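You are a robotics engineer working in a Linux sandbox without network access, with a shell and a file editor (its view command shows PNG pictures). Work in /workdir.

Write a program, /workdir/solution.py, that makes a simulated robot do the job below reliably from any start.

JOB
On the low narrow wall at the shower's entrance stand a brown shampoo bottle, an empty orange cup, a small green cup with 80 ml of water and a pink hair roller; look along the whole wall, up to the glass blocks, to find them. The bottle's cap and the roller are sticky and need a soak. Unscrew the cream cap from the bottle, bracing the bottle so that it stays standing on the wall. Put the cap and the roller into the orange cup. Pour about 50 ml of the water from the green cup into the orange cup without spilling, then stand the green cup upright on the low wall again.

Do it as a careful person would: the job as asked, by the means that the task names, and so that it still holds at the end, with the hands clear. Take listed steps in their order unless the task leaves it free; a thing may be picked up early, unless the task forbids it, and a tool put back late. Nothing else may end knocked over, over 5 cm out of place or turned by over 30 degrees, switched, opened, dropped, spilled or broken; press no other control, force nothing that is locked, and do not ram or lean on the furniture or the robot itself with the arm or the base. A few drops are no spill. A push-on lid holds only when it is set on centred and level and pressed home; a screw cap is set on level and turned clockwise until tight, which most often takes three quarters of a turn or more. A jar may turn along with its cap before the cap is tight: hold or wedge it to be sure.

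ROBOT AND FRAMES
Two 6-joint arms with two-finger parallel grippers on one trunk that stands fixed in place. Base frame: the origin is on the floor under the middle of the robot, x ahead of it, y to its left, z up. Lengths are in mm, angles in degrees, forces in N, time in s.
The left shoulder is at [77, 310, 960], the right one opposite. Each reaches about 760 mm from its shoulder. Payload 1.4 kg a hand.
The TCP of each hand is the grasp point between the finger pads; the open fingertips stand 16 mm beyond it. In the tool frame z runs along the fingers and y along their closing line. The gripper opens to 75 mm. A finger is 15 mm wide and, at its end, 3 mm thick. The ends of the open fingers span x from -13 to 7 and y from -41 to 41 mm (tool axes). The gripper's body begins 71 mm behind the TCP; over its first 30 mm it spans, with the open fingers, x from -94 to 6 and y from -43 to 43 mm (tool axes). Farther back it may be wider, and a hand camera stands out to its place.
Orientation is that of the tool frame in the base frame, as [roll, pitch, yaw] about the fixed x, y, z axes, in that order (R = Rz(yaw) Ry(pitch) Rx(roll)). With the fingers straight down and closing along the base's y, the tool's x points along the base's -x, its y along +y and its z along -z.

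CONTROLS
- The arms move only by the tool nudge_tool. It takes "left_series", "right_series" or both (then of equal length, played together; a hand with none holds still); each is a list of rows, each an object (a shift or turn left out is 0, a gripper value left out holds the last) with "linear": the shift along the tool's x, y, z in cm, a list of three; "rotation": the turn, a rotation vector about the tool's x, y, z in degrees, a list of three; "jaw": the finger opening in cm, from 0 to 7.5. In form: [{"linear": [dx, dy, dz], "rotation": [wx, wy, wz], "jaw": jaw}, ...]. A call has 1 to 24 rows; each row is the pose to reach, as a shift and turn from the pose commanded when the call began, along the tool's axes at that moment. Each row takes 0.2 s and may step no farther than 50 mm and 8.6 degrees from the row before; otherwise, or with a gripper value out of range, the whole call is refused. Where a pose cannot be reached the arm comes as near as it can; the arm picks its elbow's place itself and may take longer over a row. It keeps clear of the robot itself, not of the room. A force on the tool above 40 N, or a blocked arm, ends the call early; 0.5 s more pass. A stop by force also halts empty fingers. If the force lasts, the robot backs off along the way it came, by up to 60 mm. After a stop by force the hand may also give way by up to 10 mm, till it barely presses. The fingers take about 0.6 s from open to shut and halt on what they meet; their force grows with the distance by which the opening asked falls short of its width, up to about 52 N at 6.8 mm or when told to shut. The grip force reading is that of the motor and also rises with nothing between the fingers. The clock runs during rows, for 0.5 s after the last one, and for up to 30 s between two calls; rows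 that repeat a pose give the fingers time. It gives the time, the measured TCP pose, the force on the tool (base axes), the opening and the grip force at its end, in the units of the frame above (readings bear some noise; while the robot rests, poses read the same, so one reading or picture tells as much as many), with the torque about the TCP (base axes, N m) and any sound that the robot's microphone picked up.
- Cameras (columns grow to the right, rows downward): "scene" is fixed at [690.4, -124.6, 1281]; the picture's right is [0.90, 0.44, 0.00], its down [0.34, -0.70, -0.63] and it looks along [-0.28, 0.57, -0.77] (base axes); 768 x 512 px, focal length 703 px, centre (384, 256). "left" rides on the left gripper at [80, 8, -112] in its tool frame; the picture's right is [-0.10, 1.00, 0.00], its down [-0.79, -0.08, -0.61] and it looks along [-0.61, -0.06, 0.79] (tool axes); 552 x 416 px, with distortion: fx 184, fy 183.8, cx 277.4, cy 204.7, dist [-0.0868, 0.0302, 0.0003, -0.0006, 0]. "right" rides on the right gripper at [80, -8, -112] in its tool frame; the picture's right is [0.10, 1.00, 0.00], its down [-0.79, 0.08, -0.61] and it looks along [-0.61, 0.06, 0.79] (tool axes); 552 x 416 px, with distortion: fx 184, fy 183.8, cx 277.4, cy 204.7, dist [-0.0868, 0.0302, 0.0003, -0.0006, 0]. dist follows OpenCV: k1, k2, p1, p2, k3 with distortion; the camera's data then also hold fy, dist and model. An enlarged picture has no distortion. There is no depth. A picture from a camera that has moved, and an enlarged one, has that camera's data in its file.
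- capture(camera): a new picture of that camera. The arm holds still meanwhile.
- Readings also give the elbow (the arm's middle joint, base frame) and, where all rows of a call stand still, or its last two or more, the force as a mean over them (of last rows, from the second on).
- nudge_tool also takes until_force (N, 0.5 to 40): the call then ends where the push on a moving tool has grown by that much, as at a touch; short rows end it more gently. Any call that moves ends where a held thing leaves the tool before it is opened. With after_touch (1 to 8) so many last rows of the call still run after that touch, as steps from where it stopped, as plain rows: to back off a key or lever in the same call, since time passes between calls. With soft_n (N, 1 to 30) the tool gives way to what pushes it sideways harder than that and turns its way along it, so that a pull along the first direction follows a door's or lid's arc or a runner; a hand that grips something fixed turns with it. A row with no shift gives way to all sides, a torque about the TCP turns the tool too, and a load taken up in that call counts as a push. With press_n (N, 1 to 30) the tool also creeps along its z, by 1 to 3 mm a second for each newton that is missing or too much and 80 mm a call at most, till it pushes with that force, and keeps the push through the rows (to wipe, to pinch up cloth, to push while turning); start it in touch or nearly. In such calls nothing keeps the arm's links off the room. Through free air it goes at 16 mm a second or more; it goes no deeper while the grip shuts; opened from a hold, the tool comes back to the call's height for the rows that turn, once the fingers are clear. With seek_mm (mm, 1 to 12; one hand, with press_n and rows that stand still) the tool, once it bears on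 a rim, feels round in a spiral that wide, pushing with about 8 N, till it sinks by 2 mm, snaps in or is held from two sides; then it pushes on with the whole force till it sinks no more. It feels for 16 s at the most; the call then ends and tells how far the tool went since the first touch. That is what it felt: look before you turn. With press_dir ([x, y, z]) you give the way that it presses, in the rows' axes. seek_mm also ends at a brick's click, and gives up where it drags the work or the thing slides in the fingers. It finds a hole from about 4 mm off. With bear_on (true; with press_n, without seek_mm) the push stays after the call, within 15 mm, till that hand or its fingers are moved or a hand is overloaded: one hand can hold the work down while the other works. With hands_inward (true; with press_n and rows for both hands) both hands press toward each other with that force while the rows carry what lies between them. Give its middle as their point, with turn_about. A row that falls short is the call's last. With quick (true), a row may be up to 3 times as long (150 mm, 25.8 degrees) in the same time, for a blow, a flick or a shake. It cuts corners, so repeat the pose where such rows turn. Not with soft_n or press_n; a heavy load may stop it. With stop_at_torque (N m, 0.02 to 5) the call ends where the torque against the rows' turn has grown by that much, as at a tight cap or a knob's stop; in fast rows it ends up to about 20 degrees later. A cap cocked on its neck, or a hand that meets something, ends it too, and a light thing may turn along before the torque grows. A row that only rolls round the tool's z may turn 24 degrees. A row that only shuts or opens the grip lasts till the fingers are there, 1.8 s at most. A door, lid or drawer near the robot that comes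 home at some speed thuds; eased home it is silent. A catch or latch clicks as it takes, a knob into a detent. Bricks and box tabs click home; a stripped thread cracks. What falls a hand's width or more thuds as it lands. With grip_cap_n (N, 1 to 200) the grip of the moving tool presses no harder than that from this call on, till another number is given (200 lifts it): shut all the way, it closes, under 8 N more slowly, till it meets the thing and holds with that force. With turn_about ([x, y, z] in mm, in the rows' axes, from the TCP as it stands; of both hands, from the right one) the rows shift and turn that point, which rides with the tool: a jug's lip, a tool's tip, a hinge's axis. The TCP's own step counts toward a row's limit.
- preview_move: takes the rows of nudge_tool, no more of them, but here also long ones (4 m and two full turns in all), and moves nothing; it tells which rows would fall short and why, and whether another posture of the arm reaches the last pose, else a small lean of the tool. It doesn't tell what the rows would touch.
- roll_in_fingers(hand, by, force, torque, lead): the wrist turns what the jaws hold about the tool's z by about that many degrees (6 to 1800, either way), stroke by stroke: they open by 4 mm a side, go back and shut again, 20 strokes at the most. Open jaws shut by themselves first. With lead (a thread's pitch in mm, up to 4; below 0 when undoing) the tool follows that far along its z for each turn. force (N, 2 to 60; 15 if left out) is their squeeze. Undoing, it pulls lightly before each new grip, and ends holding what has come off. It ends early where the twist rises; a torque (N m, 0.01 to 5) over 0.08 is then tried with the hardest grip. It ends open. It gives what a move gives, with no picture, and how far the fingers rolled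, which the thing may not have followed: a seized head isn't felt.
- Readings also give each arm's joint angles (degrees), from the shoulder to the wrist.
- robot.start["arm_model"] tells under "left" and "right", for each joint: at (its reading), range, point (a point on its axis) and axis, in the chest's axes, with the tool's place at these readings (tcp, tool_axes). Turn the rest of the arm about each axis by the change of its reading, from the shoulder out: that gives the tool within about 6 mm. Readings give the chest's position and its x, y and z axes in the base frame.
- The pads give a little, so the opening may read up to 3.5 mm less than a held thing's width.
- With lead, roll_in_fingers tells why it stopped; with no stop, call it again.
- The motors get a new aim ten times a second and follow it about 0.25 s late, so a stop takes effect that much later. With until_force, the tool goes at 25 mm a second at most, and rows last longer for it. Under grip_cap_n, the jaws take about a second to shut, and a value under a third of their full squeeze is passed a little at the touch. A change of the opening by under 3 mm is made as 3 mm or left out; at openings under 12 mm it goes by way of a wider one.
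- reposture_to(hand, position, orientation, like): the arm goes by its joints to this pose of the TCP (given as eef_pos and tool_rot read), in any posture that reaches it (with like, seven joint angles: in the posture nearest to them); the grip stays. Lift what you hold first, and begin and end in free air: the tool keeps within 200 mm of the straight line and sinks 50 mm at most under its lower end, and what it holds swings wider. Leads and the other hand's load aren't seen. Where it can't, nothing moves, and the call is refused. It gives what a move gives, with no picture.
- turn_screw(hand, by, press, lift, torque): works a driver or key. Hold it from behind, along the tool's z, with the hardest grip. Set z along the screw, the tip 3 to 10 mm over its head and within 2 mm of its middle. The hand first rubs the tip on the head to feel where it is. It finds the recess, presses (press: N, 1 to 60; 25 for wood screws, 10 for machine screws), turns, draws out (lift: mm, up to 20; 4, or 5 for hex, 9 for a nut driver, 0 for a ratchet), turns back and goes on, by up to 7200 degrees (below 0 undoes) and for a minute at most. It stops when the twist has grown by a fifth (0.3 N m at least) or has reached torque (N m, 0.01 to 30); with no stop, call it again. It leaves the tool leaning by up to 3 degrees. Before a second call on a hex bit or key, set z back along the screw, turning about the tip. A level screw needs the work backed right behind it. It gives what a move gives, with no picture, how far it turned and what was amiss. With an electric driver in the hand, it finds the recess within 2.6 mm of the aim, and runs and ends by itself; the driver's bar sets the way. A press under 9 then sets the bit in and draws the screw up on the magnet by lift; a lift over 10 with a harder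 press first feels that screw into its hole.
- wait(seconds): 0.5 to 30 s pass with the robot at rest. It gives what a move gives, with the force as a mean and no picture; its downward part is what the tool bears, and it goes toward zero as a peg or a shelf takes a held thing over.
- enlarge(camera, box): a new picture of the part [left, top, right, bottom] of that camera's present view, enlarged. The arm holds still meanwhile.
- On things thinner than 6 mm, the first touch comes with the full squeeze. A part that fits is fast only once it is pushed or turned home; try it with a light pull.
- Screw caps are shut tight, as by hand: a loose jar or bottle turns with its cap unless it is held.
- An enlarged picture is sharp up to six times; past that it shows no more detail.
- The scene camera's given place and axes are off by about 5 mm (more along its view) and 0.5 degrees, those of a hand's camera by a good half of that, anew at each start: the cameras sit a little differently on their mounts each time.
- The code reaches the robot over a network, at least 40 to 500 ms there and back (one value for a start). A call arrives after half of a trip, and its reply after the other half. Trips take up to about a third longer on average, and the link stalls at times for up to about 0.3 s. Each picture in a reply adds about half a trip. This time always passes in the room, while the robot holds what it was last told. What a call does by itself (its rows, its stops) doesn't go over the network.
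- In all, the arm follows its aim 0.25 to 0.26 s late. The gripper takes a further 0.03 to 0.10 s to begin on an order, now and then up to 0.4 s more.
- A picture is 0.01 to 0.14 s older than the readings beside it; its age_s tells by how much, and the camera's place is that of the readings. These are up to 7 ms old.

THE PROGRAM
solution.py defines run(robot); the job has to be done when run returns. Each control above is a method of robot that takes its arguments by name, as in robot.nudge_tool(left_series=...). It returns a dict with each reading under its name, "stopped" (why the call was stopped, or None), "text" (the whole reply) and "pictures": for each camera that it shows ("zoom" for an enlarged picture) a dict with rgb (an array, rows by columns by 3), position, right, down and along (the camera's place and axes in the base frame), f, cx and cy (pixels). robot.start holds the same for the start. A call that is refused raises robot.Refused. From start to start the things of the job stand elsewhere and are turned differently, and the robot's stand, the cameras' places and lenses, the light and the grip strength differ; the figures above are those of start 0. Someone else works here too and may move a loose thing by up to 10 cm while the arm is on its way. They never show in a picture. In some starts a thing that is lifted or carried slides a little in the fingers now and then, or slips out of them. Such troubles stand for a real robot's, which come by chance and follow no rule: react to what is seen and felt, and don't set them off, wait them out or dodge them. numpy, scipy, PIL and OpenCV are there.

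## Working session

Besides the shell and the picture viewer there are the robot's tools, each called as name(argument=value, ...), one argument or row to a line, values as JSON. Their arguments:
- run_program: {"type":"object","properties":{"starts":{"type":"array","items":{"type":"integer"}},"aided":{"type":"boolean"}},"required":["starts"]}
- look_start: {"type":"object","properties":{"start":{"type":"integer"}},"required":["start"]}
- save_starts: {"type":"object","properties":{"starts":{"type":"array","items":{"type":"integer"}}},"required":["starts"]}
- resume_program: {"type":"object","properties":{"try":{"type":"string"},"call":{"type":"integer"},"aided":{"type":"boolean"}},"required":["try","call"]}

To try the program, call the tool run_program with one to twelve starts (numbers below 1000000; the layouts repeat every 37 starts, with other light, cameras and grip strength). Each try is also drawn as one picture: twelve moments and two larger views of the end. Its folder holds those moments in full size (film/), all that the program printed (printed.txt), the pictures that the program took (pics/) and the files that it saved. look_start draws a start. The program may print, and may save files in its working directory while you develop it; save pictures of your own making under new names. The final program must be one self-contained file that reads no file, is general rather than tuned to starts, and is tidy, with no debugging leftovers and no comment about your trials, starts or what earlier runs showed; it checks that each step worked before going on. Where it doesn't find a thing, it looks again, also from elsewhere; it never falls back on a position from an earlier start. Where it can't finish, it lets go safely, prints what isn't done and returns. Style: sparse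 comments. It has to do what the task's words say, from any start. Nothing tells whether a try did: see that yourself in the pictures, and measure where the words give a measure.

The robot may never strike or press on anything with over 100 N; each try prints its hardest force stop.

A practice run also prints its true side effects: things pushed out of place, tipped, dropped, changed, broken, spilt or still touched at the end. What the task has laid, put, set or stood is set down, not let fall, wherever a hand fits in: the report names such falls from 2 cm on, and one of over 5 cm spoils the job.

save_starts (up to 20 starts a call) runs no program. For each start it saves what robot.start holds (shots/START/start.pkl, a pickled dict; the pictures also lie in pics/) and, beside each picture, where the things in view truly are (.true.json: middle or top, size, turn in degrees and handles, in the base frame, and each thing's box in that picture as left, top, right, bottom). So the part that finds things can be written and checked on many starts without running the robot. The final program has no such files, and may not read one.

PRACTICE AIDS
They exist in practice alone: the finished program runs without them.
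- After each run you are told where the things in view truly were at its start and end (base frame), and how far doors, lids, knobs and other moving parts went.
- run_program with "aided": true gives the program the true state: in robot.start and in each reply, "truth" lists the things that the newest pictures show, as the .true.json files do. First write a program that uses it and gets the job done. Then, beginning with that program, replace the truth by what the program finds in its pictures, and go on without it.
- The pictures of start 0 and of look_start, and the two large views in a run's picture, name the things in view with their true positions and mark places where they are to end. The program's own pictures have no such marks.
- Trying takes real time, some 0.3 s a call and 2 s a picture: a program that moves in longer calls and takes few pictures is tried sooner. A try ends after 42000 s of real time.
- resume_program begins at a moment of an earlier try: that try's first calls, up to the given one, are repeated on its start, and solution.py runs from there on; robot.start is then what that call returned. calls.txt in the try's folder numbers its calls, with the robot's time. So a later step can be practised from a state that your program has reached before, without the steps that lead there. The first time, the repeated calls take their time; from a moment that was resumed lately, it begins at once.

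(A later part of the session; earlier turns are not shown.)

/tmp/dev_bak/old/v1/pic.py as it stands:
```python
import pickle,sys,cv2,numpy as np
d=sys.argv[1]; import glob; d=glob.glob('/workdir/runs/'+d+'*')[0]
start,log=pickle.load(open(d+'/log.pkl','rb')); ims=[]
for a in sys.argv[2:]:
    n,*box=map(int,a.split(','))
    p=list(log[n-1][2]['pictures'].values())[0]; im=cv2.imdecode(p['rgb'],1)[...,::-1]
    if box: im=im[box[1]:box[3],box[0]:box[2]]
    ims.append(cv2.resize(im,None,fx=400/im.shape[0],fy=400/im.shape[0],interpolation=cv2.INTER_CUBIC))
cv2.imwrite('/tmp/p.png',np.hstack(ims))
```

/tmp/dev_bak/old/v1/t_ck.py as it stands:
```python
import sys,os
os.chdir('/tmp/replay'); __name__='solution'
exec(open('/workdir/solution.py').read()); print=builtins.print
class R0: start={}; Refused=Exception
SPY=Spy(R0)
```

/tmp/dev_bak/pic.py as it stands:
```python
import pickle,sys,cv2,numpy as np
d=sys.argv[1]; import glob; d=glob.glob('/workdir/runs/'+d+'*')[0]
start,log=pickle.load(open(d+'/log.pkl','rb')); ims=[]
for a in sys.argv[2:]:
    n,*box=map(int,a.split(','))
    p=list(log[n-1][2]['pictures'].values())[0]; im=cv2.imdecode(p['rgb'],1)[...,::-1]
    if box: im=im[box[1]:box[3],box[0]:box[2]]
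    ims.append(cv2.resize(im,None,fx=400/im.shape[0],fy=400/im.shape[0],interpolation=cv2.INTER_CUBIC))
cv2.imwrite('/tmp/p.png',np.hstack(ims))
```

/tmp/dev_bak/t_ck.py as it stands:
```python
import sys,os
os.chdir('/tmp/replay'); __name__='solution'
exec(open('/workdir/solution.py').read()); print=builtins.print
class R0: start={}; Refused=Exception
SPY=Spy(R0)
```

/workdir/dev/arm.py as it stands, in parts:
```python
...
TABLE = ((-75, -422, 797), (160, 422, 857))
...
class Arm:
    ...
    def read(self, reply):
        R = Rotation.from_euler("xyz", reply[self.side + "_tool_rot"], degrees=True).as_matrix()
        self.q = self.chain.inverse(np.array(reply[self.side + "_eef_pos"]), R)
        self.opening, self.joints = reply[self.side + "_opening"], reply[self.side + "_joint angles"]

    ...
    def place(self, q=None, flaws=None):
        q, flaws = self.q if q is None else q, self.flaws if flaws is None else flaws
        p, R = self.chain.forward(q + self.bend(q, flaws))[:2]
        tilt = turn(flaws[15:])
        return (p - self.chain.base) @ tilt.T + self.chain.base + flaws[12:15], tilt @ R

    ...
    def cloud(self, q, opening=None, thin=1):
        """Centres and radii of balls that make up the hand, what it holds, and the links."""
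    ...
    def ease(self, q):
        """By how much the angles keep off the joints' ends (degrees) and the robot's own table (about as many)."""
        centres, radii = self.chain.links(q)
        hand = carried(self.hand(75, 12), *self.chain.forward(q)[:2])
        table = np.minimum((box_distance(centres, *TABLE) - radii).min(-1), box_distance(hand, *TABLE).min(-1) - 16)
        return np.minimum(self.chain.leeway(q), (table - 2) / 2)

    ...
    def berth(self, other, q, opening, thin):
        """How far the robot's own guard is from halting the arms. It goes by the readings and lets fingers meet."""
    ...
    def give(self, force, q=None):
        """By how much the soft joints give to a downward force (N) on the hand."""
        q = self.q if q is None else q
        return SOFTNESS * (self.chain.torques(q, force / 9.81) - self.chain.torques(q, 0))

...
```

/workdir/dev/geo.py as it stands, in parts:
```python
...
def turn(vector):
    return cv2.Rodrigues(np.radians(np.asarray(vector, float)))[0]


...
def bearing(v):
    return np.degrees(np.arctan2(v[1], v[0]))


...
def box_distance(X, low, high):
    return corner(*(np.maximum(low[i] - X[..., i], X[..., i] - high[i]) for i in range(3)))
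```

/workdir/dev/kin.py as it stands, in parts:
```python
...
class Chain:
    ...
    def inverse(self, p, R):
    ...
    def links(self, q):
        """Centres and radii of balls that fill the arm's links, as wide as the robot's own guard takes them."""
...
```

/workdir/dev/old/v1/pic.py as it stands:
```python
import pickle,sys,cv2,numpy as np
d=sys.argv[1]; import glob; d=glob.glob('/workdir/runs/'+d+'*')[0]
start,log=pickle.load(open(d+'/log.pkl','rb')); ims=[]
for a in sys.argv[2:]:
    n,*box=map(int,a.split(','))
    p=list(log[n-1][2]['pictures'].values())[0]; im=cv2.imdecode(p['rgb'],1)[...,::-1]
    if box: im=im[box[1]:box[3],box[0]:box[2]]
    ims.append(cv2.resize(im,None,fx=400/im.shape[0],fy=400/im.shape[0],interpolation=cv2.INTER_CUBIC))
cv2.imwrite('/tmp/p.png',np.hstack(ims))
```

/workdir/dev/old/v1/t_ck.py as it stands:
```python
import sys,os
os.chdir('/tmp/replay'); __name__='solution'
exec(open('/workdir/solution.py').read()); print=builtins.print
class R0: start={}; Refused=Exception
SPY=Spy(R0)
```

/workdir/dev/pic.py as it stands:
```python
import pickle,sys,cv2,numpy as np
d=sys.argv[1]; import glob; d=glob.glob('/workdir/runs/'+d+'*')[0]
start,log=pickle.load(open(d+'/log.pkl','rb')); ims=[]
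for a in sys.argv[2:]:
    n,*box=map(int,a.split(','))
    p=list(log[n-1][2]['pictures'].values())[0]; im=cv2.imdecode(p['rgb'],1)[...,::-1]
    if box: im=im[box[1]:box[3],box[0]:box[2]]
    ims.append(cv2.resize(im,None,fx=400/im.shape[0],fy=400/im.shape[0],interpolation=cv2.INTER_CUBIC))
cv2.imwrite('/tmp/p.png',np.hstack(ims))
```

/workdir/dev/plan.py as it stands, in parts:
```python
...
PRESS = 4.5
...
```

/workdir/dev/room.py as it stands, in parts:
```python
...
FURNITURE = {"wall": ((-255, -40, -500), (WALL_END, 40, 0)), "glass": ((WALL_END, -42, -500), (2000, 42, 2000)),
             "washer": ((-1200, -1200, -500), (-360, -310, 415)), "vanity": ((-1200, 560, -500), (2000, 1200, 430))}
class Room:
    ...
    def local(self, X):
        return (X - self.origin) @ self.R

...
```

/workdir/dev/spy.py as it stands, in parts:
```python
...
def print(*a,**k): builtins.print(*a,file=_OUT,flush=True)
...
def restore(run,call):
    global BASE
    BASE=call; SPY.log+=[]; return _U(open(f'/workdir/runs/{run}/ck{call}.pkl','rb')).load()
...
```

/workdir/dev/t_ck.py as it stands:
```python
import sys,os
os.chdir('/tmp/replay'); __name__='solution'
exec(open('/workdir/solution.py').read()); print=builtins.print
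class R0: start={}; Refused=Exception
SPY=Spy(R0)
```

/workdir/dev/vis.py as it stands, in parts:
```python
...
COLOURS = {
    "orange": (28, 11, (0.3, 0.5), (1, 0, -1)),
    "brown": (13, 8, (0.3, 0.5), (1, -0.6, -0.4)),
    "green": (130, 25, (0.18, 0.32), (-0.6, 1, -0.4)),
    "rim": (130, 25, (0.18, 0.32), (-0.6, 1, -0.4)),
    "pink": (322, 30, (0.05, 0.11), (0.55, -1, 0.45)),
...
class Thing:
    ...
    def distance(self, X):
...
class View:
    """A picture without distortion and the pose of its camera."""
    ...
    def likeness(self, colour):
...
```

```bash
cd /workdir/runs; sed -n '/^\[2[6-7][0-9] /,/^\[30[0-9]/p' 040_start20/trace.txt | cut -c1-200; echo; sed -n '/^\[1[6-7][0-9] /,/^\[20[0-9]/p' 040_start6/trace.txt | cut -c1-260
```

```text
[260 410s cpu0.0] r jaw (0, 40) 29.8
[263 418s cpu0.0]  comes_away False 29.8 bottle[442, -28, 521] y-18 t0 cap[442, -29, 617] y-142 t0
[264 420s cpu0.0] r jaw (42,) 41.9
[266 423s] r look o1.00/36 r1.00/55 g1.00/6 b0.71/37 vague 1.1 jump [ 0.1 -0.1  0.1  0.  -0.  -0. ] things 0.4 0.5 0.0 0.1
[268 426s cpu0.0] r line [451.7 -31.2 624. ] miss [ 0.9  0.2  0.3  0.1 -0.  -0.2]
[269 427s cpu0.0] r jaw (0, 40) 30.1
[272 435s cpu0.0]  comes_away False 29.8 bottle[442, -28, 521] y-18 t0 cap[442, -29, 618] y-113 t0
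[273 437s cpu0.0] r jaw (42,) 41.9
[275 440s] r look o1.00/36 r1.00/54 g1.00/5 b0.64/32 vague 1.1 jump [-0.1  0.1 -0.   0.   0.  -0. ] things 0.4 0.3 0.0 0.3
[277 443s cpu0.0] r line [452.  -31.2 624.2] miss [-0.2 -0.8  0.4 -0.   0.2 -0.2]
[278 444s cpu0.0] r jaw (0, 40) 29.8
[281 452s cpu0.0]  comes_away True 29.8 bottle[442, -28, 521] y-18 t0 cap[444, -28, 638] y-83 t1
  !! 283 nudge_tool stopped in row 10 (right hand): the arm was blocked; the commanded pose is now the measured one []
Trouble: the right arm was stopped: stopped in row 10 (right hand): the arm was blocked; the commanded pose is now the measured one
[285 457s cpu0.1]  survey unseen  moved 
[286 459s cpu0.0] l jaw (62,) 62.0
[288 464s cpu0.2]  recover orange[351, -140, 488] y130 t0 roller[243, -235, 470] y-151 t0 green[417, -92, 470] y148 t0 bottle[442, -27, 521] y-18 t0
[291 474s cpu0.9] l travel q [ -4.  -2. 132.  56.  -1.   3.] err [-0.36, -0.01, -0.08, 0.06, 0.16, -0.59]
[292 474s cpu0.2]  survey unseen  moved 
[294 479s cpu0.0] r travel q [ 25.  70. 104.   4.   2.  36.] err [0.3, 0.2, -0.19, -0.77, -0.07, 0.28]
[295 479s cpu0.2]  survey unseen  moved 
[296 479s] r look held 0.68/32 [ 0.8  0.4 16.1] [  0.3  -0.  -57.3] o0.87/47 r0.97/74 g0.57/12 b0.86/63 vague 1.3 jump [ 0.  -0.8 -0.8  0.   0.1  0.1] things 0.1 1.0 0.0 2.1
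[298 482s cpu0.0] r line [ 351.3 -143.3  574. ] miss [ 0.1 -0.  -0.9 -0.  -0.   0.1]
[299 482s] r look held 0.68/32 [ 1.4  0.2 15.9] [  0.3  -0.  -57.3] o0.83/44 r0.99/79 g0.60/12 b0.82/66 vague 1.1 jump [ 0.3 -0.4 -0.3  0.   0.  -0.1] things 0.2 0.3 0.0 1.2
[304 489s cpu0.0] r line [ 351.1 -143.2  554. ] miss [ 2.4  0.2  1.3  0.   0.  -0.1]

[162 265s cpu0.0] l travel q [ -2. -33. 124.  58.   4.  48.] err [-0.22, -0.65, 0.29, 0.08, -0.21, 0.06]
[163 266s cpu0.0] r jaw (62,) 62.0
[166 277s cpu0.0] r travel q [ 60.  67.  89. -22.  11.  -9.] err [0.0, 0.29, -0.51, 0.05, 0.22, 0.15]
[167 277s cpu0.2]  survey unseen  moved 
[168 277s] r look r0.00/0 o0.00/0 g1.00/39 b0.71/82 vague 1.7 jump [-0.5 -0.4 -0.1 -0.  -0.1 -0.1] things 0.0 0.0 0.4 0.9
[170 280s cpu0.0] r travel q [ 60.  78.  81. -26.  11.  -9.] err [-0.13, -0.17, 0.05, 0.35, 0.06, -0.11]
[171 280s cpu0.2]  survey unseen  moved 
[172 282s cpu0.0] r line [325.8 189.1 604.2] miss [-0.5  0.6  0.1  0.  -0.2  0. ]
[173 282s] r look r0.00/0 o0.00/0 g0.69/54 b0.63/73 vague 1.4 jump [-0.4 -0.4 -0.4 -0.   0.   0.1] things 0.0 0.0 1.2 1.1
[176 288s cpu0.0] r line [331.5 207.5 579.2] miss [-0.2  0.2  0.2  0.1  0.3  0.1]
[177 288s] r look r0.00/0 o0.00/0 g0.81/42 b0.54/63 vague 1.4 jump [-0.5 -0.1 -0.7  0.   0.  -0. ] things 0.0 0.0 0.9 0.5
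[178 291s cpu0.0] r line [337.6 227.7 566. ] miss [-0.4 -0.4  0.3 -0.1  0.2  0. ]
[179 291s] r look r0.00/0 o0.00/0 g0.85/29 b0.44/48 vague 1.4 jump [ 0.3 -0.1  0.5 -0.  -0.1 -0.1] things 0.0 0.0 0.0 1.5
[180 293s cpu0.0] r line [336.4 226.9 566. ] miss [ 0.1 -0.  -0.2  0.2 -0.3 -0.1]
[181 296s cpu0.0] r jaw (0, 30) 37.9
  !! 182 nudge_tool None ["right hand out of reach, approached as far as the arm can: row 8 (row 8: the arm would meet the robot's body; short by 8.0 mm and 1.0 degrees)"]
Trouble: the right arm fell short of its goal
[184 300s cpu0.2]  survey unseen  moved 
[185 302s cpu0.0] r jaw (62,) 61.9
  !! 186 preview_move None ["right hand would fall short: row 1 (row 1: the arm would meet the robot's body; short by 35.0 mm and 6.0 degrees; another posture of the arm reaches the last pose)"]
[187 303s cpu0.0] r anchor adrift False
[191 318s cpu0.0] r travel q [ -9.  13. 113.  53.   0.   2.] err [0.07, -0.82, 0.15, 0.22, -0.1, -0.04]
[192 318s cpu0.2]  survey unseen  moved 
[192 318s cpu0.5]  recover roller[338, 19, 470] y-156 t0 orange[362, 91, 488] y88 t0 green[360, 182, 470] y80 t0 bottle[343, 255, 521] y-103 t0
[193 325s cpu0.0] l jaw (52,) 52.2
[196 332s cpu0.0] l travel q [ -3.  47. 122.  10.  -3. -35.] err [0.07, 0.17, -0.4, 0.1, -0.22, 0.19]
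[197 332s cpu0.2]  survey unseen  moved 
[198 332s] l look r0.96/45 o0.95/72 g0.70/31 b0.76/62 vague 1.5 jump [-1.2 -2.3 -0.6 -0.1  0.3  0. ] things 0.7 2.1 1.0 0.9
[200 335s cpu0.0] l travel q [ -3.  47. 122.  10.  -3. -34.] err [-0.11, 0.15, 0.11, -0.28, 0.17, -0.03]
```

```bash
cd /workdir/dev; python3 pic.py 040_start17 362 364 365; cp /tmp/p.png /tmp/p1.png; python3 pic.py 040_start20 275 285; python3 -c "
import cv2,numpy as np
a,b=cv2.imread('/tmp/p1.png'),cv2.imread('/tmp/p.png'); b=np.pad(b,((0,0),(0,a.shape[1]-b.shape[1]),(0,0))); cv2.imwrite('/tmp/p.png',np.vstack([a,b]))"
cat > /tmp/a.py <<'E'
import pickle,numpy as np
start,log=pickle.load(open('/workdir/runs/040_start20/log.pkl','rb'))
for i in range(277,286):
    n,kw,o=log[i]
    print(i+1,n,[o.get(k) for k in('t','right_joint angles','right_eef_pos','right_contact_force','right_ft_torque','left_joint angles','left_eef_pos','left_contact_force')] if 't' in o else o['text'][:100])
    if i==282: print([np.round(r['linear'],1).tolist() for r in kw['right_series']])
E
python3 /tmp/a.py
```

```text
278 nudge_tool [444.4, [30.6, 79.0, 0.0, 60.8, 37.8, 88.3, 61.6], [444.3, -22.2, 621.9], [-2.8, -1.3, 1.5], [-0.03, 0.02, 0.02], [49.4, 104.9, 0.0, 83.1, -76.3, 119.2, 7.3], [437.5, -22.5, 518.4], [0.1, -0.3, 5.2]]
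279 nudge_tool [447.9, [32.4, 83.6, 0.0, 50.0, 44.0, 88.6, 33.7], [445.6, -21.8, 622.8], [-4.0, -2.2, 2.6], [0.03, 0.01, -0.06], [49.3, 104.9, 0.0, 83.1, -76.3, 119.2, 7.3], [437.5, -22.5, 518.4], [0.1, -0.1, 4.6]]
280 nudge_tool [450.2, [32.3, 82.5, 0.0, 49.4, 45.0, 88.0, 33.7], [450.2, -17.5, 634.8], [9.7, 5.4, -4.4], [-0.11, 0.07, 0.01], [49.3, 104.9, 0.0, 83.1, -76.3, 119.2, 7.3], [437.5, -22.4, 518.4], [-0.7, -0.4, 4.8]]
281 nudge_tool [452.4, [32.3, 81.7, 0.0, 49.3, 46.9, 87.3, 33.7], [446.7, -17.8, 642.9], [9.5, 6.6, -6.8], [-0.17, 0.12, 0.0], [49.3, 104.9, 0.0, 83.1, -76.3, 119.2, 7.3], [437.5, -22.4, 518.4], [-0.1, 0.4, 5.6]]
282 preview_move every row is in reach
283 nudge_tool [455.8, [31.0, 74.9, 0.0, 49.2, 58.1, 89.4, 36.2], [445.3, -35.8, 702.6], [-2.1, -1.7, 0.2], [0.0, 0.03, 0.01], [49.4, 104.9, 0.0, 83.2, -76.6, 119.4, 7.4], [437.3, -22.0, 519.4], [-1.0, 0.5, 0.3]]
[[-0.0, -0.4, -0.1], [-0.2, -0.6, -0.5], [-0.2, -0.7, -1.0], [-0.3, -0.8, -1.7], [-0.4, -0.9, -2.5], [-0.5, -1.1, -3.5], [-0.6, -1.3, -4.6], [-0.7, -1.5, -5.8], [-0.8, -1.8, -7.0], [-0.8, -2.1, -8.3], [-0.8, -2.4, -9.6], [-0.8, -2.3, -10.9], [-0.6, -1.5, -12.2], [-0.6, -1.2, -13.5], [-0.6, -0.9, -14.8], [-0.5, -0.6, -15.9], [-0.5, -0.3, -17.0], [-0.4, -0.1, -18.0], [-0.3, 0.1, -18.8], [-0.3, 0.5, -19.2], [-0.5, 1.0, -19.4], [-0.5, 1.2, -19.5], [-0.5, 1.3, -19.5]]
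284 wait [457.4, [31.1, 74.9, 0.0, 49.2, 58.1, 89.4, 36.2], [445.4, -35.5, 702.6], [-0.7, 0.1, -0.1], [-0.01, 0.08, -0.01], [49.4, 104.9, 0.0, 83.2, -76.6, 119.4, 7.5], [437.3, -22.1, 519.3], [0.2, 0.3, 1.1]]
285 enlarge 1.50 times; it has an f, cx and cy of its own
286 nudge_tool [459.3, [31.1, 74.9, 0.0, 49.2, 58.1, 89.4, 36.2], [445.5, -35.5, 702.7], [-0.5, -0.3, 0.3], [-0.01, 0.05, -0.01], [49.4, 104.9, 0.0, 83.2, -76.6, 119.4, 7.5], [437.3, -22.2, 519.4], [-0.5, 1.0, 2.1]]
```

View /tmp/p.png

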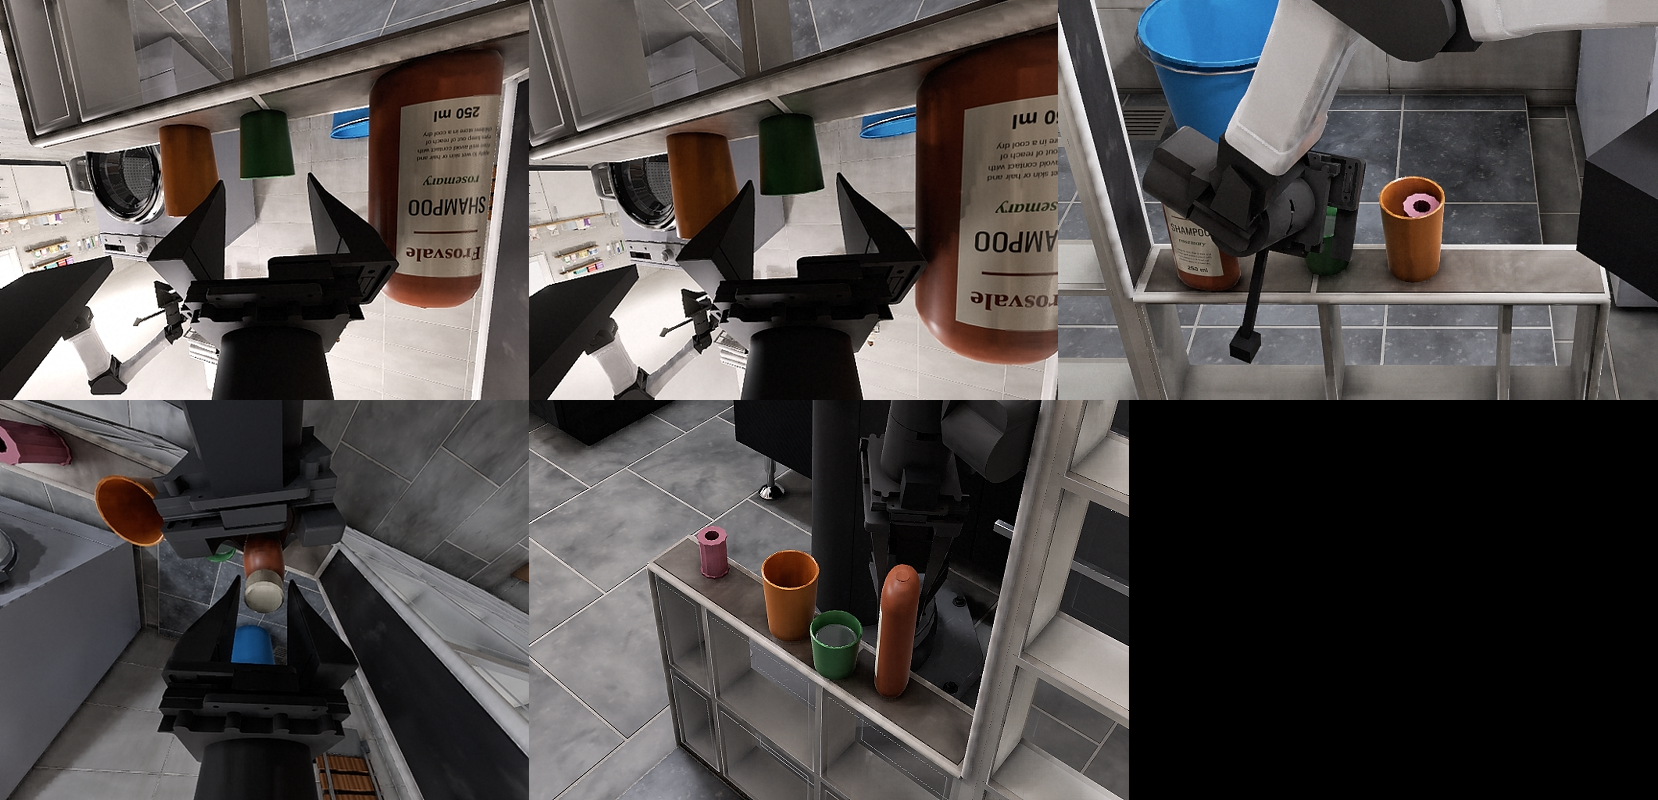

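```bash
cd /workdir/dev; ls ../runs/040_start20/ck*; cat > /tmp/a.py <<'E'
exec(open('/workdir/dev/t_ck.py').read())
start,log=pickle.load(open('/workdir/runs/040_start20/log.pkl','rb'))
import glob
ck=max(int(f.split('ck')[-1][:-4]) for f in glob.glob('/workdir/runs/040_start20/ck*') if int(f.split('ck')[-1][:-4])<283)
job=restore('040_start20',ck); L,Rr=job.arms
for a in job.arms: a.read(log[280][2])
pose=lambda o:(np.array(o['right_eef_pos']),Rotation.from_euler('xyz',o['right_tool_rot'],degrees=True).as_matrix())
p,R=pose(start)
for n,kw,o in log[:282]:
    if n=='nudge_tool' and 'right_series' in kw:
        r=kw['right_series'][-1]; p,R=p+R@np.array(r.get('linear',[0,0,0]))*10,R@turn(r.get('rotation',[0,0,0]))
print('order-read',Rr.chain.inverse(p,R)-Rr.q)
Y,reach=L.cloud(L.q)
for k,r in enumerate(log[282][1]['right_series'][:16]):
    q=Rr.chain.inverse(p+R@np.array(r['linear'])*10,R@turn(r['rotation'])); X,radii=Rr.cloud(q)
    D=np.linalg.norm(X[:,None]-Y,axis=-1)-radii[:,None]-reach; i,j=np.unravel_index(D.argmin(),D.shape)
    print(k+1,q,'arm gap %.0f'%D.min(),'mine',(X[i]-Rr.place(q)[0])@Rr.place(q)[1],radii[i],'its',j-np.sum(reach==0),reach[j],'berth %.0f'%Rr.berth(L,q,None,1),'room %.0f'%(job.room.distance(X,{'bottle':100})-radii).min(),'ease %.0f'%Rr.ease(q))
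Rr.read(log[282][2]); print(Rr.q,Rr.flaws[:6],L.flaws[:6])
E
python3 /tmp/a.py; grep -n "^ *28[23]" ../runs/040_start20/calls.txt | cut -c1-300
```

```text
../runs/040_start20/ck120.pkl
../runs/040_start20/ck137.pkl
../runs/040_start20/ck170.pkl
../runs/040_start20/ck312.pkl
../runs/040_start20/ck34.pkl
../runs/040_start20/ck343.pkl
../runs/040_start20/ck362.pkl
../runs/040_start20/ck390.pkl
../runs/040_start20/ck413.pkl
../runs/040_start20/ck451.pkl
../runs/040_start20/ck490.pkl
../runs/040_start20/ck72.pkl
../runs/040_start20/ck92.pkl
order-read [ 0.2 -1.4 -1.2 -0.7  0.3  0.2]
1 [32.2 80.1 48.3 46.9  2.5 34. ] arm gap 49 mine [ 6.5 18.  16. ] 0.0 its -713 0.0 berth 27 room -5 ease 23
2 [32.  79.7 48.3 47.4  2.2 34.1] arm gap 51 mine [ 6.5 18.  16. ] 0.0 its -713 0.0 berth 30 room -5 ease 23
3 [31.9 79.1 48.2 48.3  2.  34.4] arm gap 53 mine [ 6.5 18.  16. ] 0.0 its -713 0.0 berth 34 room -5 ease 22
4 [31.8 78.4 48.2 49.5  1.8 34.7] arm gap 55 mine [ 6.5 18.  16. ] 0.0 its -713 0.0 berth 38 room -5 ease 22
5 [31.6 77.4 48.1 50.9  1.5 35. ] arm gap 60 mine [ 6.5 18.  16. ] 0.0 its -713 0.0 berth 45 room -5 ease 22
6 [31.4 76.4 48.  52.5  1.1 35.5] arm gap 65 mine [ 6.5 18.  16. ] 0.0 its -713 0.0 berth 51 room -4 ease 22
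7 [31.2 75.2 47.8 54.4  0.7 36. ] arm gap 73 mine [ 6.5 18.  16. ] 0.0 its -713 0.0 berth 51 room -4 ease 22
8 [30.9 73.9 47.7 56.3  0.3 36.5] arm gap 82 mine [ 6.5 18.  16. ] 0.0 its -713 0.0 berth 50 room -3 ease 22
9 [30.7 72.6 47.6 58.4 -0.2 37. ] arm gap 83 mine [ 100.   19. -134.] 0.0 its 2 40.0 berth 50 room -2 ease 22
10 [30.4 71.2 47.5 60.5 -0.7 37.6] arm gap 84 mine [ 100.    19.  -129.3] 0.0 its 2 40.0 berth 51 room 0 ease 22
11 [30.1 69.8 47.4 62.7 -1.2 38.2] arm gap 86 mine [ 100.    19.  -115.1] 0.0 its 2 40.0 berth 53 room 3 ease 22
12 [30.1 68.5 46.9 64.4 -1.2 38.1] arm gap 87 mine [ 100.   19. -101.] 0.0 its 2 40.0 berth 53 room 3 ease 21
13 [30.7 67.2 46.3 65.8 -0.2 37.2] arm gap 84 mine [ 100.   19. -101.] 0.0 its 2 40.0 berth 49 room 1 ease 21
14 [30.9 66.  45.7 67.2  0.1 36.7] arm gap 85 mine [ 100.   19. -101.] 0.0 its 2 40.0 berth 48 room 0 ease 20
15 [31.  64.8 45.  68.5  0.5 36.3] arm gap 87 mine [ 100.   19. -101.] 0.0 its 2 40.0 berth 47 room 1 ease 19
16 [31.2 63.7 44.5 69.8  0.8 35.8] arm gap 91 mine [ 100.   19. -101.] 0.0 its 2 40.0 berth 47 room 1 ease 18
[31.  74.8 49.3 58.1  0.7 36.2] [ 0.8  0.5  0.6  2.5 -1.3  0. ] [ 0.4  0.4 -0.5 -4.1  0.8 -2.4]
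282:282 453.0 s preview_move
283:283 455.8 s nudge_tool
```

```bash
cd /workdir/dev; cat >> /tmp/a.py <<'E'
room=job.room
for tag,q in [('stop',Rr.q)]+[(i+1,Rr.chain.inverse(*pose(log[i][2]))) for i in (277,278,279,280)]:
    X,radii=Rr.cloud(q); Yl=room.local(X)
    for name,box in FURNITURE.items():
        d=box_distance(Yl,*box)-radii; i=d.argmin()
        if d[i]<20: print(tag,name,d[i].round(),'idx',i-np.sum(radii==0),radii[i],Yl[i],(X[i]-Rr.place(q)[0])@Rr.place(q)[1])
print(room.origin,bearing(room.R[:,0]),room.local(room.things['bottle'].p))
E
python3 /tmp/a.py | tail -8; grep -nE "brace|set_down" ../runs/040_start20/trace.txt | cut -c1-200; python3 - <<'E'
import cv2,glob
f=sorted(glob.glob('/workdir/runs/040_start20/film/*')); print(f)
E
```

```text
15 [31.  64.8 45.  68.5  0.5 36.3] arm gap 87 mine [ 100.   19. -101.] 0.0 its 2 40.0 berth 47 room 1 ease 19
16 [31.2 63.7 44.5 69.8  0.8 35.8] arm gap 91 mine [ 100.   19. -101.] 0.0 its 2 40.0 berth 47 room 1 ease 18
[31.  74.8 49.3 58.1  0.7 36.2] [ 0.8  0.5  0.6  2.5 -1.3  0. ] [ 0.4  0.4 -0.5 -4.1  0.8 -2.4]
stop glass 5.0 idx 21 36.0 [204.3 -41.6 420.7] [ -91.6   34.8 -166.4]
279 glass 6.0 idx 21 36.0 [203.  -28.5 347.9] [ -93.    32.8 -166.4]
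280 glass 2.0 idx 21 36.0 [206.9 -29.8 360.6] [ -93.1   32.8 -166.4]
281 glass 2.0 idx 21 36.0 [206.6 -30.  366.9] [ -93.1   32.8 -166.4]
[ 382.6 -122.2  440. ] 45.06020525078548 [111.6  18.6  -0. ]
49:CK 92 after set_down
50:[92 145s cpu0.9]  set_down orange[351, -140, 488] y130 t0 roller[243, -235, 470] y-151 t0 bottle[535, 9, 521] y53 t0 green[417, -92, 470] y148 t0
77:CK 137 after set_down
78:[137 208s cpu0.8]  set_down orange[351, -140, 488] y130 t0 roller[243, -235, 470] y-151 t0 green[417, -92, 470] y148 t0 bottle[444, -26, 521] y-18 t0
94:CK 170 after brace
95:[170 258s cpu1.6]  brace [-18.  15.  95.  20.] bottle[443, -28, 521] y-17 t0
203:CK 362 after set_down
204:[362 569s cpu0.8]  set_down orange[351, -140, 488] y130 t0 roller[243, -235, 470] y-151 t0 green[417, -92, 470] y148 t0 bottle[523, 11, 521] y58 t0
278:CK 490 after set_down
279:[490 751s cpu0.9]  set_down orange[350, -140, 488] y130 t0 bottle[523, 11, 521] y58 t0 green[413, -83, 470] y148 t0
['/workdir/runs/040_start20/film/00_0s.png', '/workdir/runs/040_start20/film/01_30s.png', '/workdir/runs/040_start20/film/02_62s.png', '/workdir/runs/040_start20/film/03_103s.png', '/workdir/runs/040_start20/film/04_145s.png', '/workdir/runs/040_start20/film/05_183s.png', '/workdir/runs/040_start20/film/06_258s.png', '/workdir/runs/040_start20/film/07_318s.png', '/workdir/runs/040_start20/film/08_440s.png', '/workdir/runs/040_start20/film/09_610s.png', '/workdir/runs/040_start20/film/10_679s.png', '/workdir/runs/040_start20/film/11_762s.png']
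```

View /workdir/runs/040_start20/film.png

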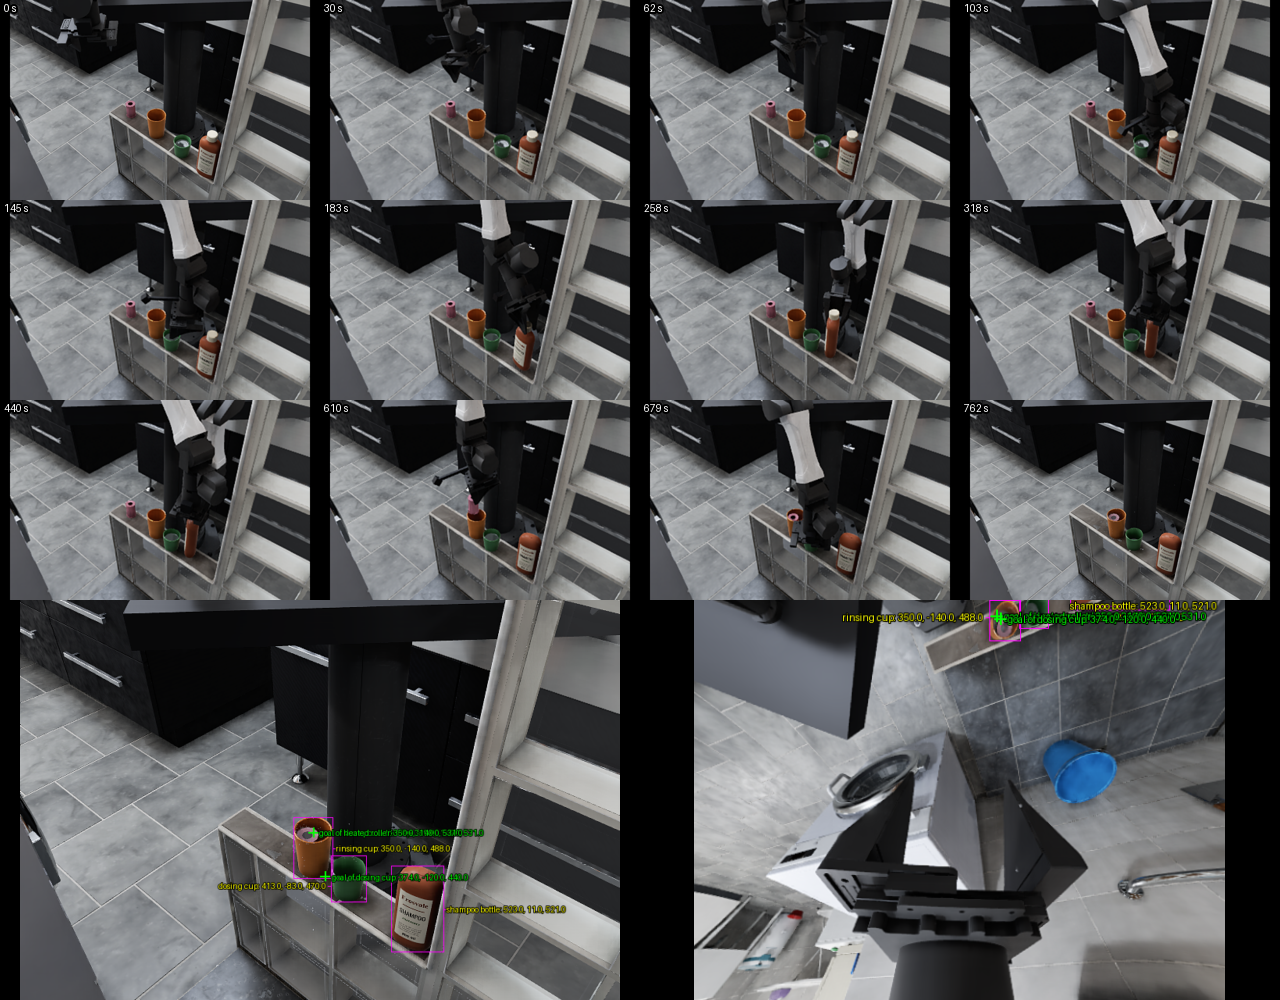

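```bash
cd /workdir/dev; cat > /tmp/a.py <<'E'
exec(open('/workdir/dev/t_ck.py').read())
import glob
def ck(run,call): return restore(run,max(c for c in (int(f.split('ck')[-1][:-4]) for f in glob.glob(f'/workdir/runs/{run}/ck*')) if c<=call))
start,log=pickle.load(open('/workdir/runs/040_start6/log.pkl','rb'))
job=ck('040_start6',182); L,A=job.arms
pose=lambda o:(np.array(o['right_eef_pos']),Rotation.from_euler('xyz',o['right_tool_rot'],degrees=True).as_matrix())
p,R=pose(start)
for i,(n,kw,o) in enumerate(log[:182]):
    if n=='nudge_tool' and 'right_series' in kw:
        rows=kw['right_series'] if i==181 else kw['right_series'][-1:]
        for r in rows:
            pp,RR=p+R@np.array(r.get('linear',[0,0,0]))*10,R@turn(r.get('rotation',[0,0,0])); q=A.chain.inverse(pp,RR); A.read(o)
            c,rad=A.chain.links(q); d=box_distance(c,*TABLE)-rad
            if i>174: print(i+1,q,'ease %.1f'%A.ease(q),'read %.1f'%A.ease(A.q),d.argmin(),c[d.argmin()])
        p,R=pp,RR
print(A.give(PRESS))
E
python3 /tmp/a.py; grep -E "brace|set_down|pick" ../runs/040_start6/trace.txt | cut -c1-200
```

```text
176 [ 59.3  87.5  78.  -44.7  13.3  -6. ] ease 25.6 read 25.1 16 [250.2  20.4 856.5]
178 [ 59.7  98.8  68.1 -56.1  14.7  -3.7] ease 7.4 read 9.8 2 [192.5  16.  907.3]
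180 [ 59.9  98.9  68.8 -56.5  14.1  -4.1] ease 6.5 read 8.6 2 [191.5  16.  905.7]
181 [ 59.9  98.9  68.8 -56.5  14.1  -4.1] ease 6.5 read 8.3 2 [191.5  16.  905.7]
182 [ 59.9  99.5  69.  -55.9  14.1  -4.1] ease 4.9 read 6.9 2 [191.1  15.5 902.1]
182 [ 59.9  99.8  69.1 -55.2  14.   -4.2] ease 4.3 read 6.9 2 [191.   15.3 900.7]
182 [ 59.9 100.   69.2 -54.6  14.   -4.2] ease 3.7 read 6.9 2 [190.9  15.  899.2]
182 [ 59.9 100.2  69.4 -54.   14.   -4.2] ease 3.0 read 6.9 2 [190.7  14.8 897.8]
182 [ 59.9 100.5  69.5 -53.3  13.9  -4.3] ease 2.4 read 6.9 2 [190.6  14.5 896.4]
182 [ 59.9 100.7  69.6 -52.7  13.9  -4.3] ease 1.8 read 6.9 2 [190.4  14.3 894.9]
182 [ 59.9 100.9  69.7 -52.   13.8  -4.3] ease 1.2 read 6.9 2 [190.3  14.  893.5]
182 [ 59.9 101.2  69.9 -51.4  13.8  -4.3] ease 0.6 read 6.9 2 [190.1  13.7 892.1]
[ 0.   1.9  1.   5.1 -0.3 -0. ]
CK 62 after pick
[62 115s cpu1.6]  pick orange l66/290/90 orange[360, 169, 494] y87 t0
CK 77 after set_down
[77 134s cpu0.7]  set_down green[350, 256, 470] y0 t0 roller[338, 19, 470] y-156 t0 bottle[360, 351, 521] y-68 t0 orange[362, 91, 488] y88 t0
CK 99 after pick
[99 164s cpu1.7]  pick green l58/320/100 green[350, 255, 475] y0 t0
CK 116 after set_down
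[116 196s cpu0.9]  set_down roller[338, 19, 470] y-156 t0 bottle[360, 351, 521] y-68 t0 orange[362, 91, 488] y88 t0 green[360, 182, 470] y80 t0
CK 146 after pick
[146 235s cpu1.7]  pick bottle l31/330/110 bottle[359, 349, 527] y-66 t1
CK 159 after set_down
[159 256s cpu0.8]  set_down roller[338, 19, 470] y-156 t0 orange[362, 91, 488] y88 t0 green[360, 182, 470] y80 t0 bottle[343, 255, 521] y-103 t0
CK 214 after pick
[214 352s cpu1.6]  pick bottle l31/30/90 bottle[345, 255, 527] y-103 t1
CK 226 after set_down
[226 366s cpu0.9]  set_down roller[338, 19, 470] y-156 t0 orange[362, 91, 488] y88 t0 green[360, 182, 470] y80 t0 bottle[343, 256, 521] y-104 t0
CK 256 after brace
[256 416s cpu1.4]  brace [ 76.  25. 130.  31.] bottle[342, 255, 521] y-104 t1
CK 387 after pick
[387 641s cpu1.7]  pick bottle l41/-109/120 bottle[342, 253, 527] y-104 t0
CK 404 after set_down
[404 667s cpu0.9]  set_down roller[338, 19, 470] y-156 t0 orange[363, 91, 488] y87 t0 green[360, 182, 470] y80 t0 bottle[362, 353, 521] y-65 t0
CK 433 after pick
[433 707s cpu1.8]  pick roller l37/220/74 roller[339, 19, 475] y-156 t0
CK 486 after pick
[486 785s cpu1.6]  pick green l58/30/100 green[361, 182, 476] y81 t0
CK 517 after set_down
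[517 842s cpu0.9]  set_down orange[363, 92, 488] y87 t0 bottle[362, 353, 521] y-65 t0 green[356, 179, 470] y81 t0
CK 554 after pick
[554 904s cpu1.6]  pick green l58/50/90 green[356, 181, 476] y81 t0
CK 570 after set_down
[570 935s cpu0.9]  set_down orange[363, 92, 488] y87 t0 bottle[362, 353, 521] y-65 t0 green[360, 247, 470] y0 t0
CK 598 after pick
[598 971s cpu1.3]  pick orange l66/310/90 orange[362, 92, 493] y87 t0
CK 611 after set_down
[611 988s cpu0.7]  set_down bottle[362, 353, 521] y-65 t0 green[360, 247, 470] y0 t0 orange[362, 172, 488] y87 t0
```

```bash
cd /workdir/dev; cat > /tmp/a.py <<'E'
exec(open('/workdir/dev/t_ck.py').read())
start,log=pickle.load(open('/workdir/runs/040_start17/log.pkl','rb'))
pic=log[363][2]['pictures']['zoom']; v=View({**pic,'rgb':cv2.imdecode(pic['rgb'],1)})
print(v.raw[150,236:312:4].tolist()); print(v.raw[114:208:6,275].tolist())
c=lambda a:cv2.resize(a[100:220,220:330],None,fx=4,fy=4,interpolation=cv2.INTER_NEAREST)
g=lambda a:np.dstack([a]*3)
key=v.rgb@np.array(COLOURS['green'][3],np.float32)
cv2.imwrite('/tmp/p.png',np.hstack([c(v.raw[...,::-1]),c((255*(v.raw[...,::-1]/255)**.5).astype('u1')),c(g(v.likeness('green')*255)),c(g(np.clip(key*10+60,0,255)))]))
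E
python3 /tmp/a.py
```

```text
[[104, 100, 104], [50, 44, 34], [23, 27, 13], [17, 26, 13], [12, 24, 11], [10, 21, 8], [7, 18, 5], [8, 18, 6], [9, 21, 7], [12, 23, 10], [12, 22, 9], [12, 21, 8], [15, 24, 11], [14, 23, 9], [18, 26, 13], [23, 31, 20], [74, 77, 73], [144, 136, 132], [139, 130, 125]]
[[44, 45, 34], [6, 8, 5], [10, 17, 5], [12, 23, 9], [15, 23, 10], [12, 23, 9], [12, 22, 9], [13, 24, 9], [11, 23, 8], [12, 21, 7], [10, 23, 7], [9, 23, 8], [11, 23, 8], [10, 20, 7], [10, 22, 8], [163, 156, 148]][ WARN:0@0.399] global loadsave.cpp:1063 imwrite_ Unsupported depth image for selected encoder is fallbacked to CV_8U.
```

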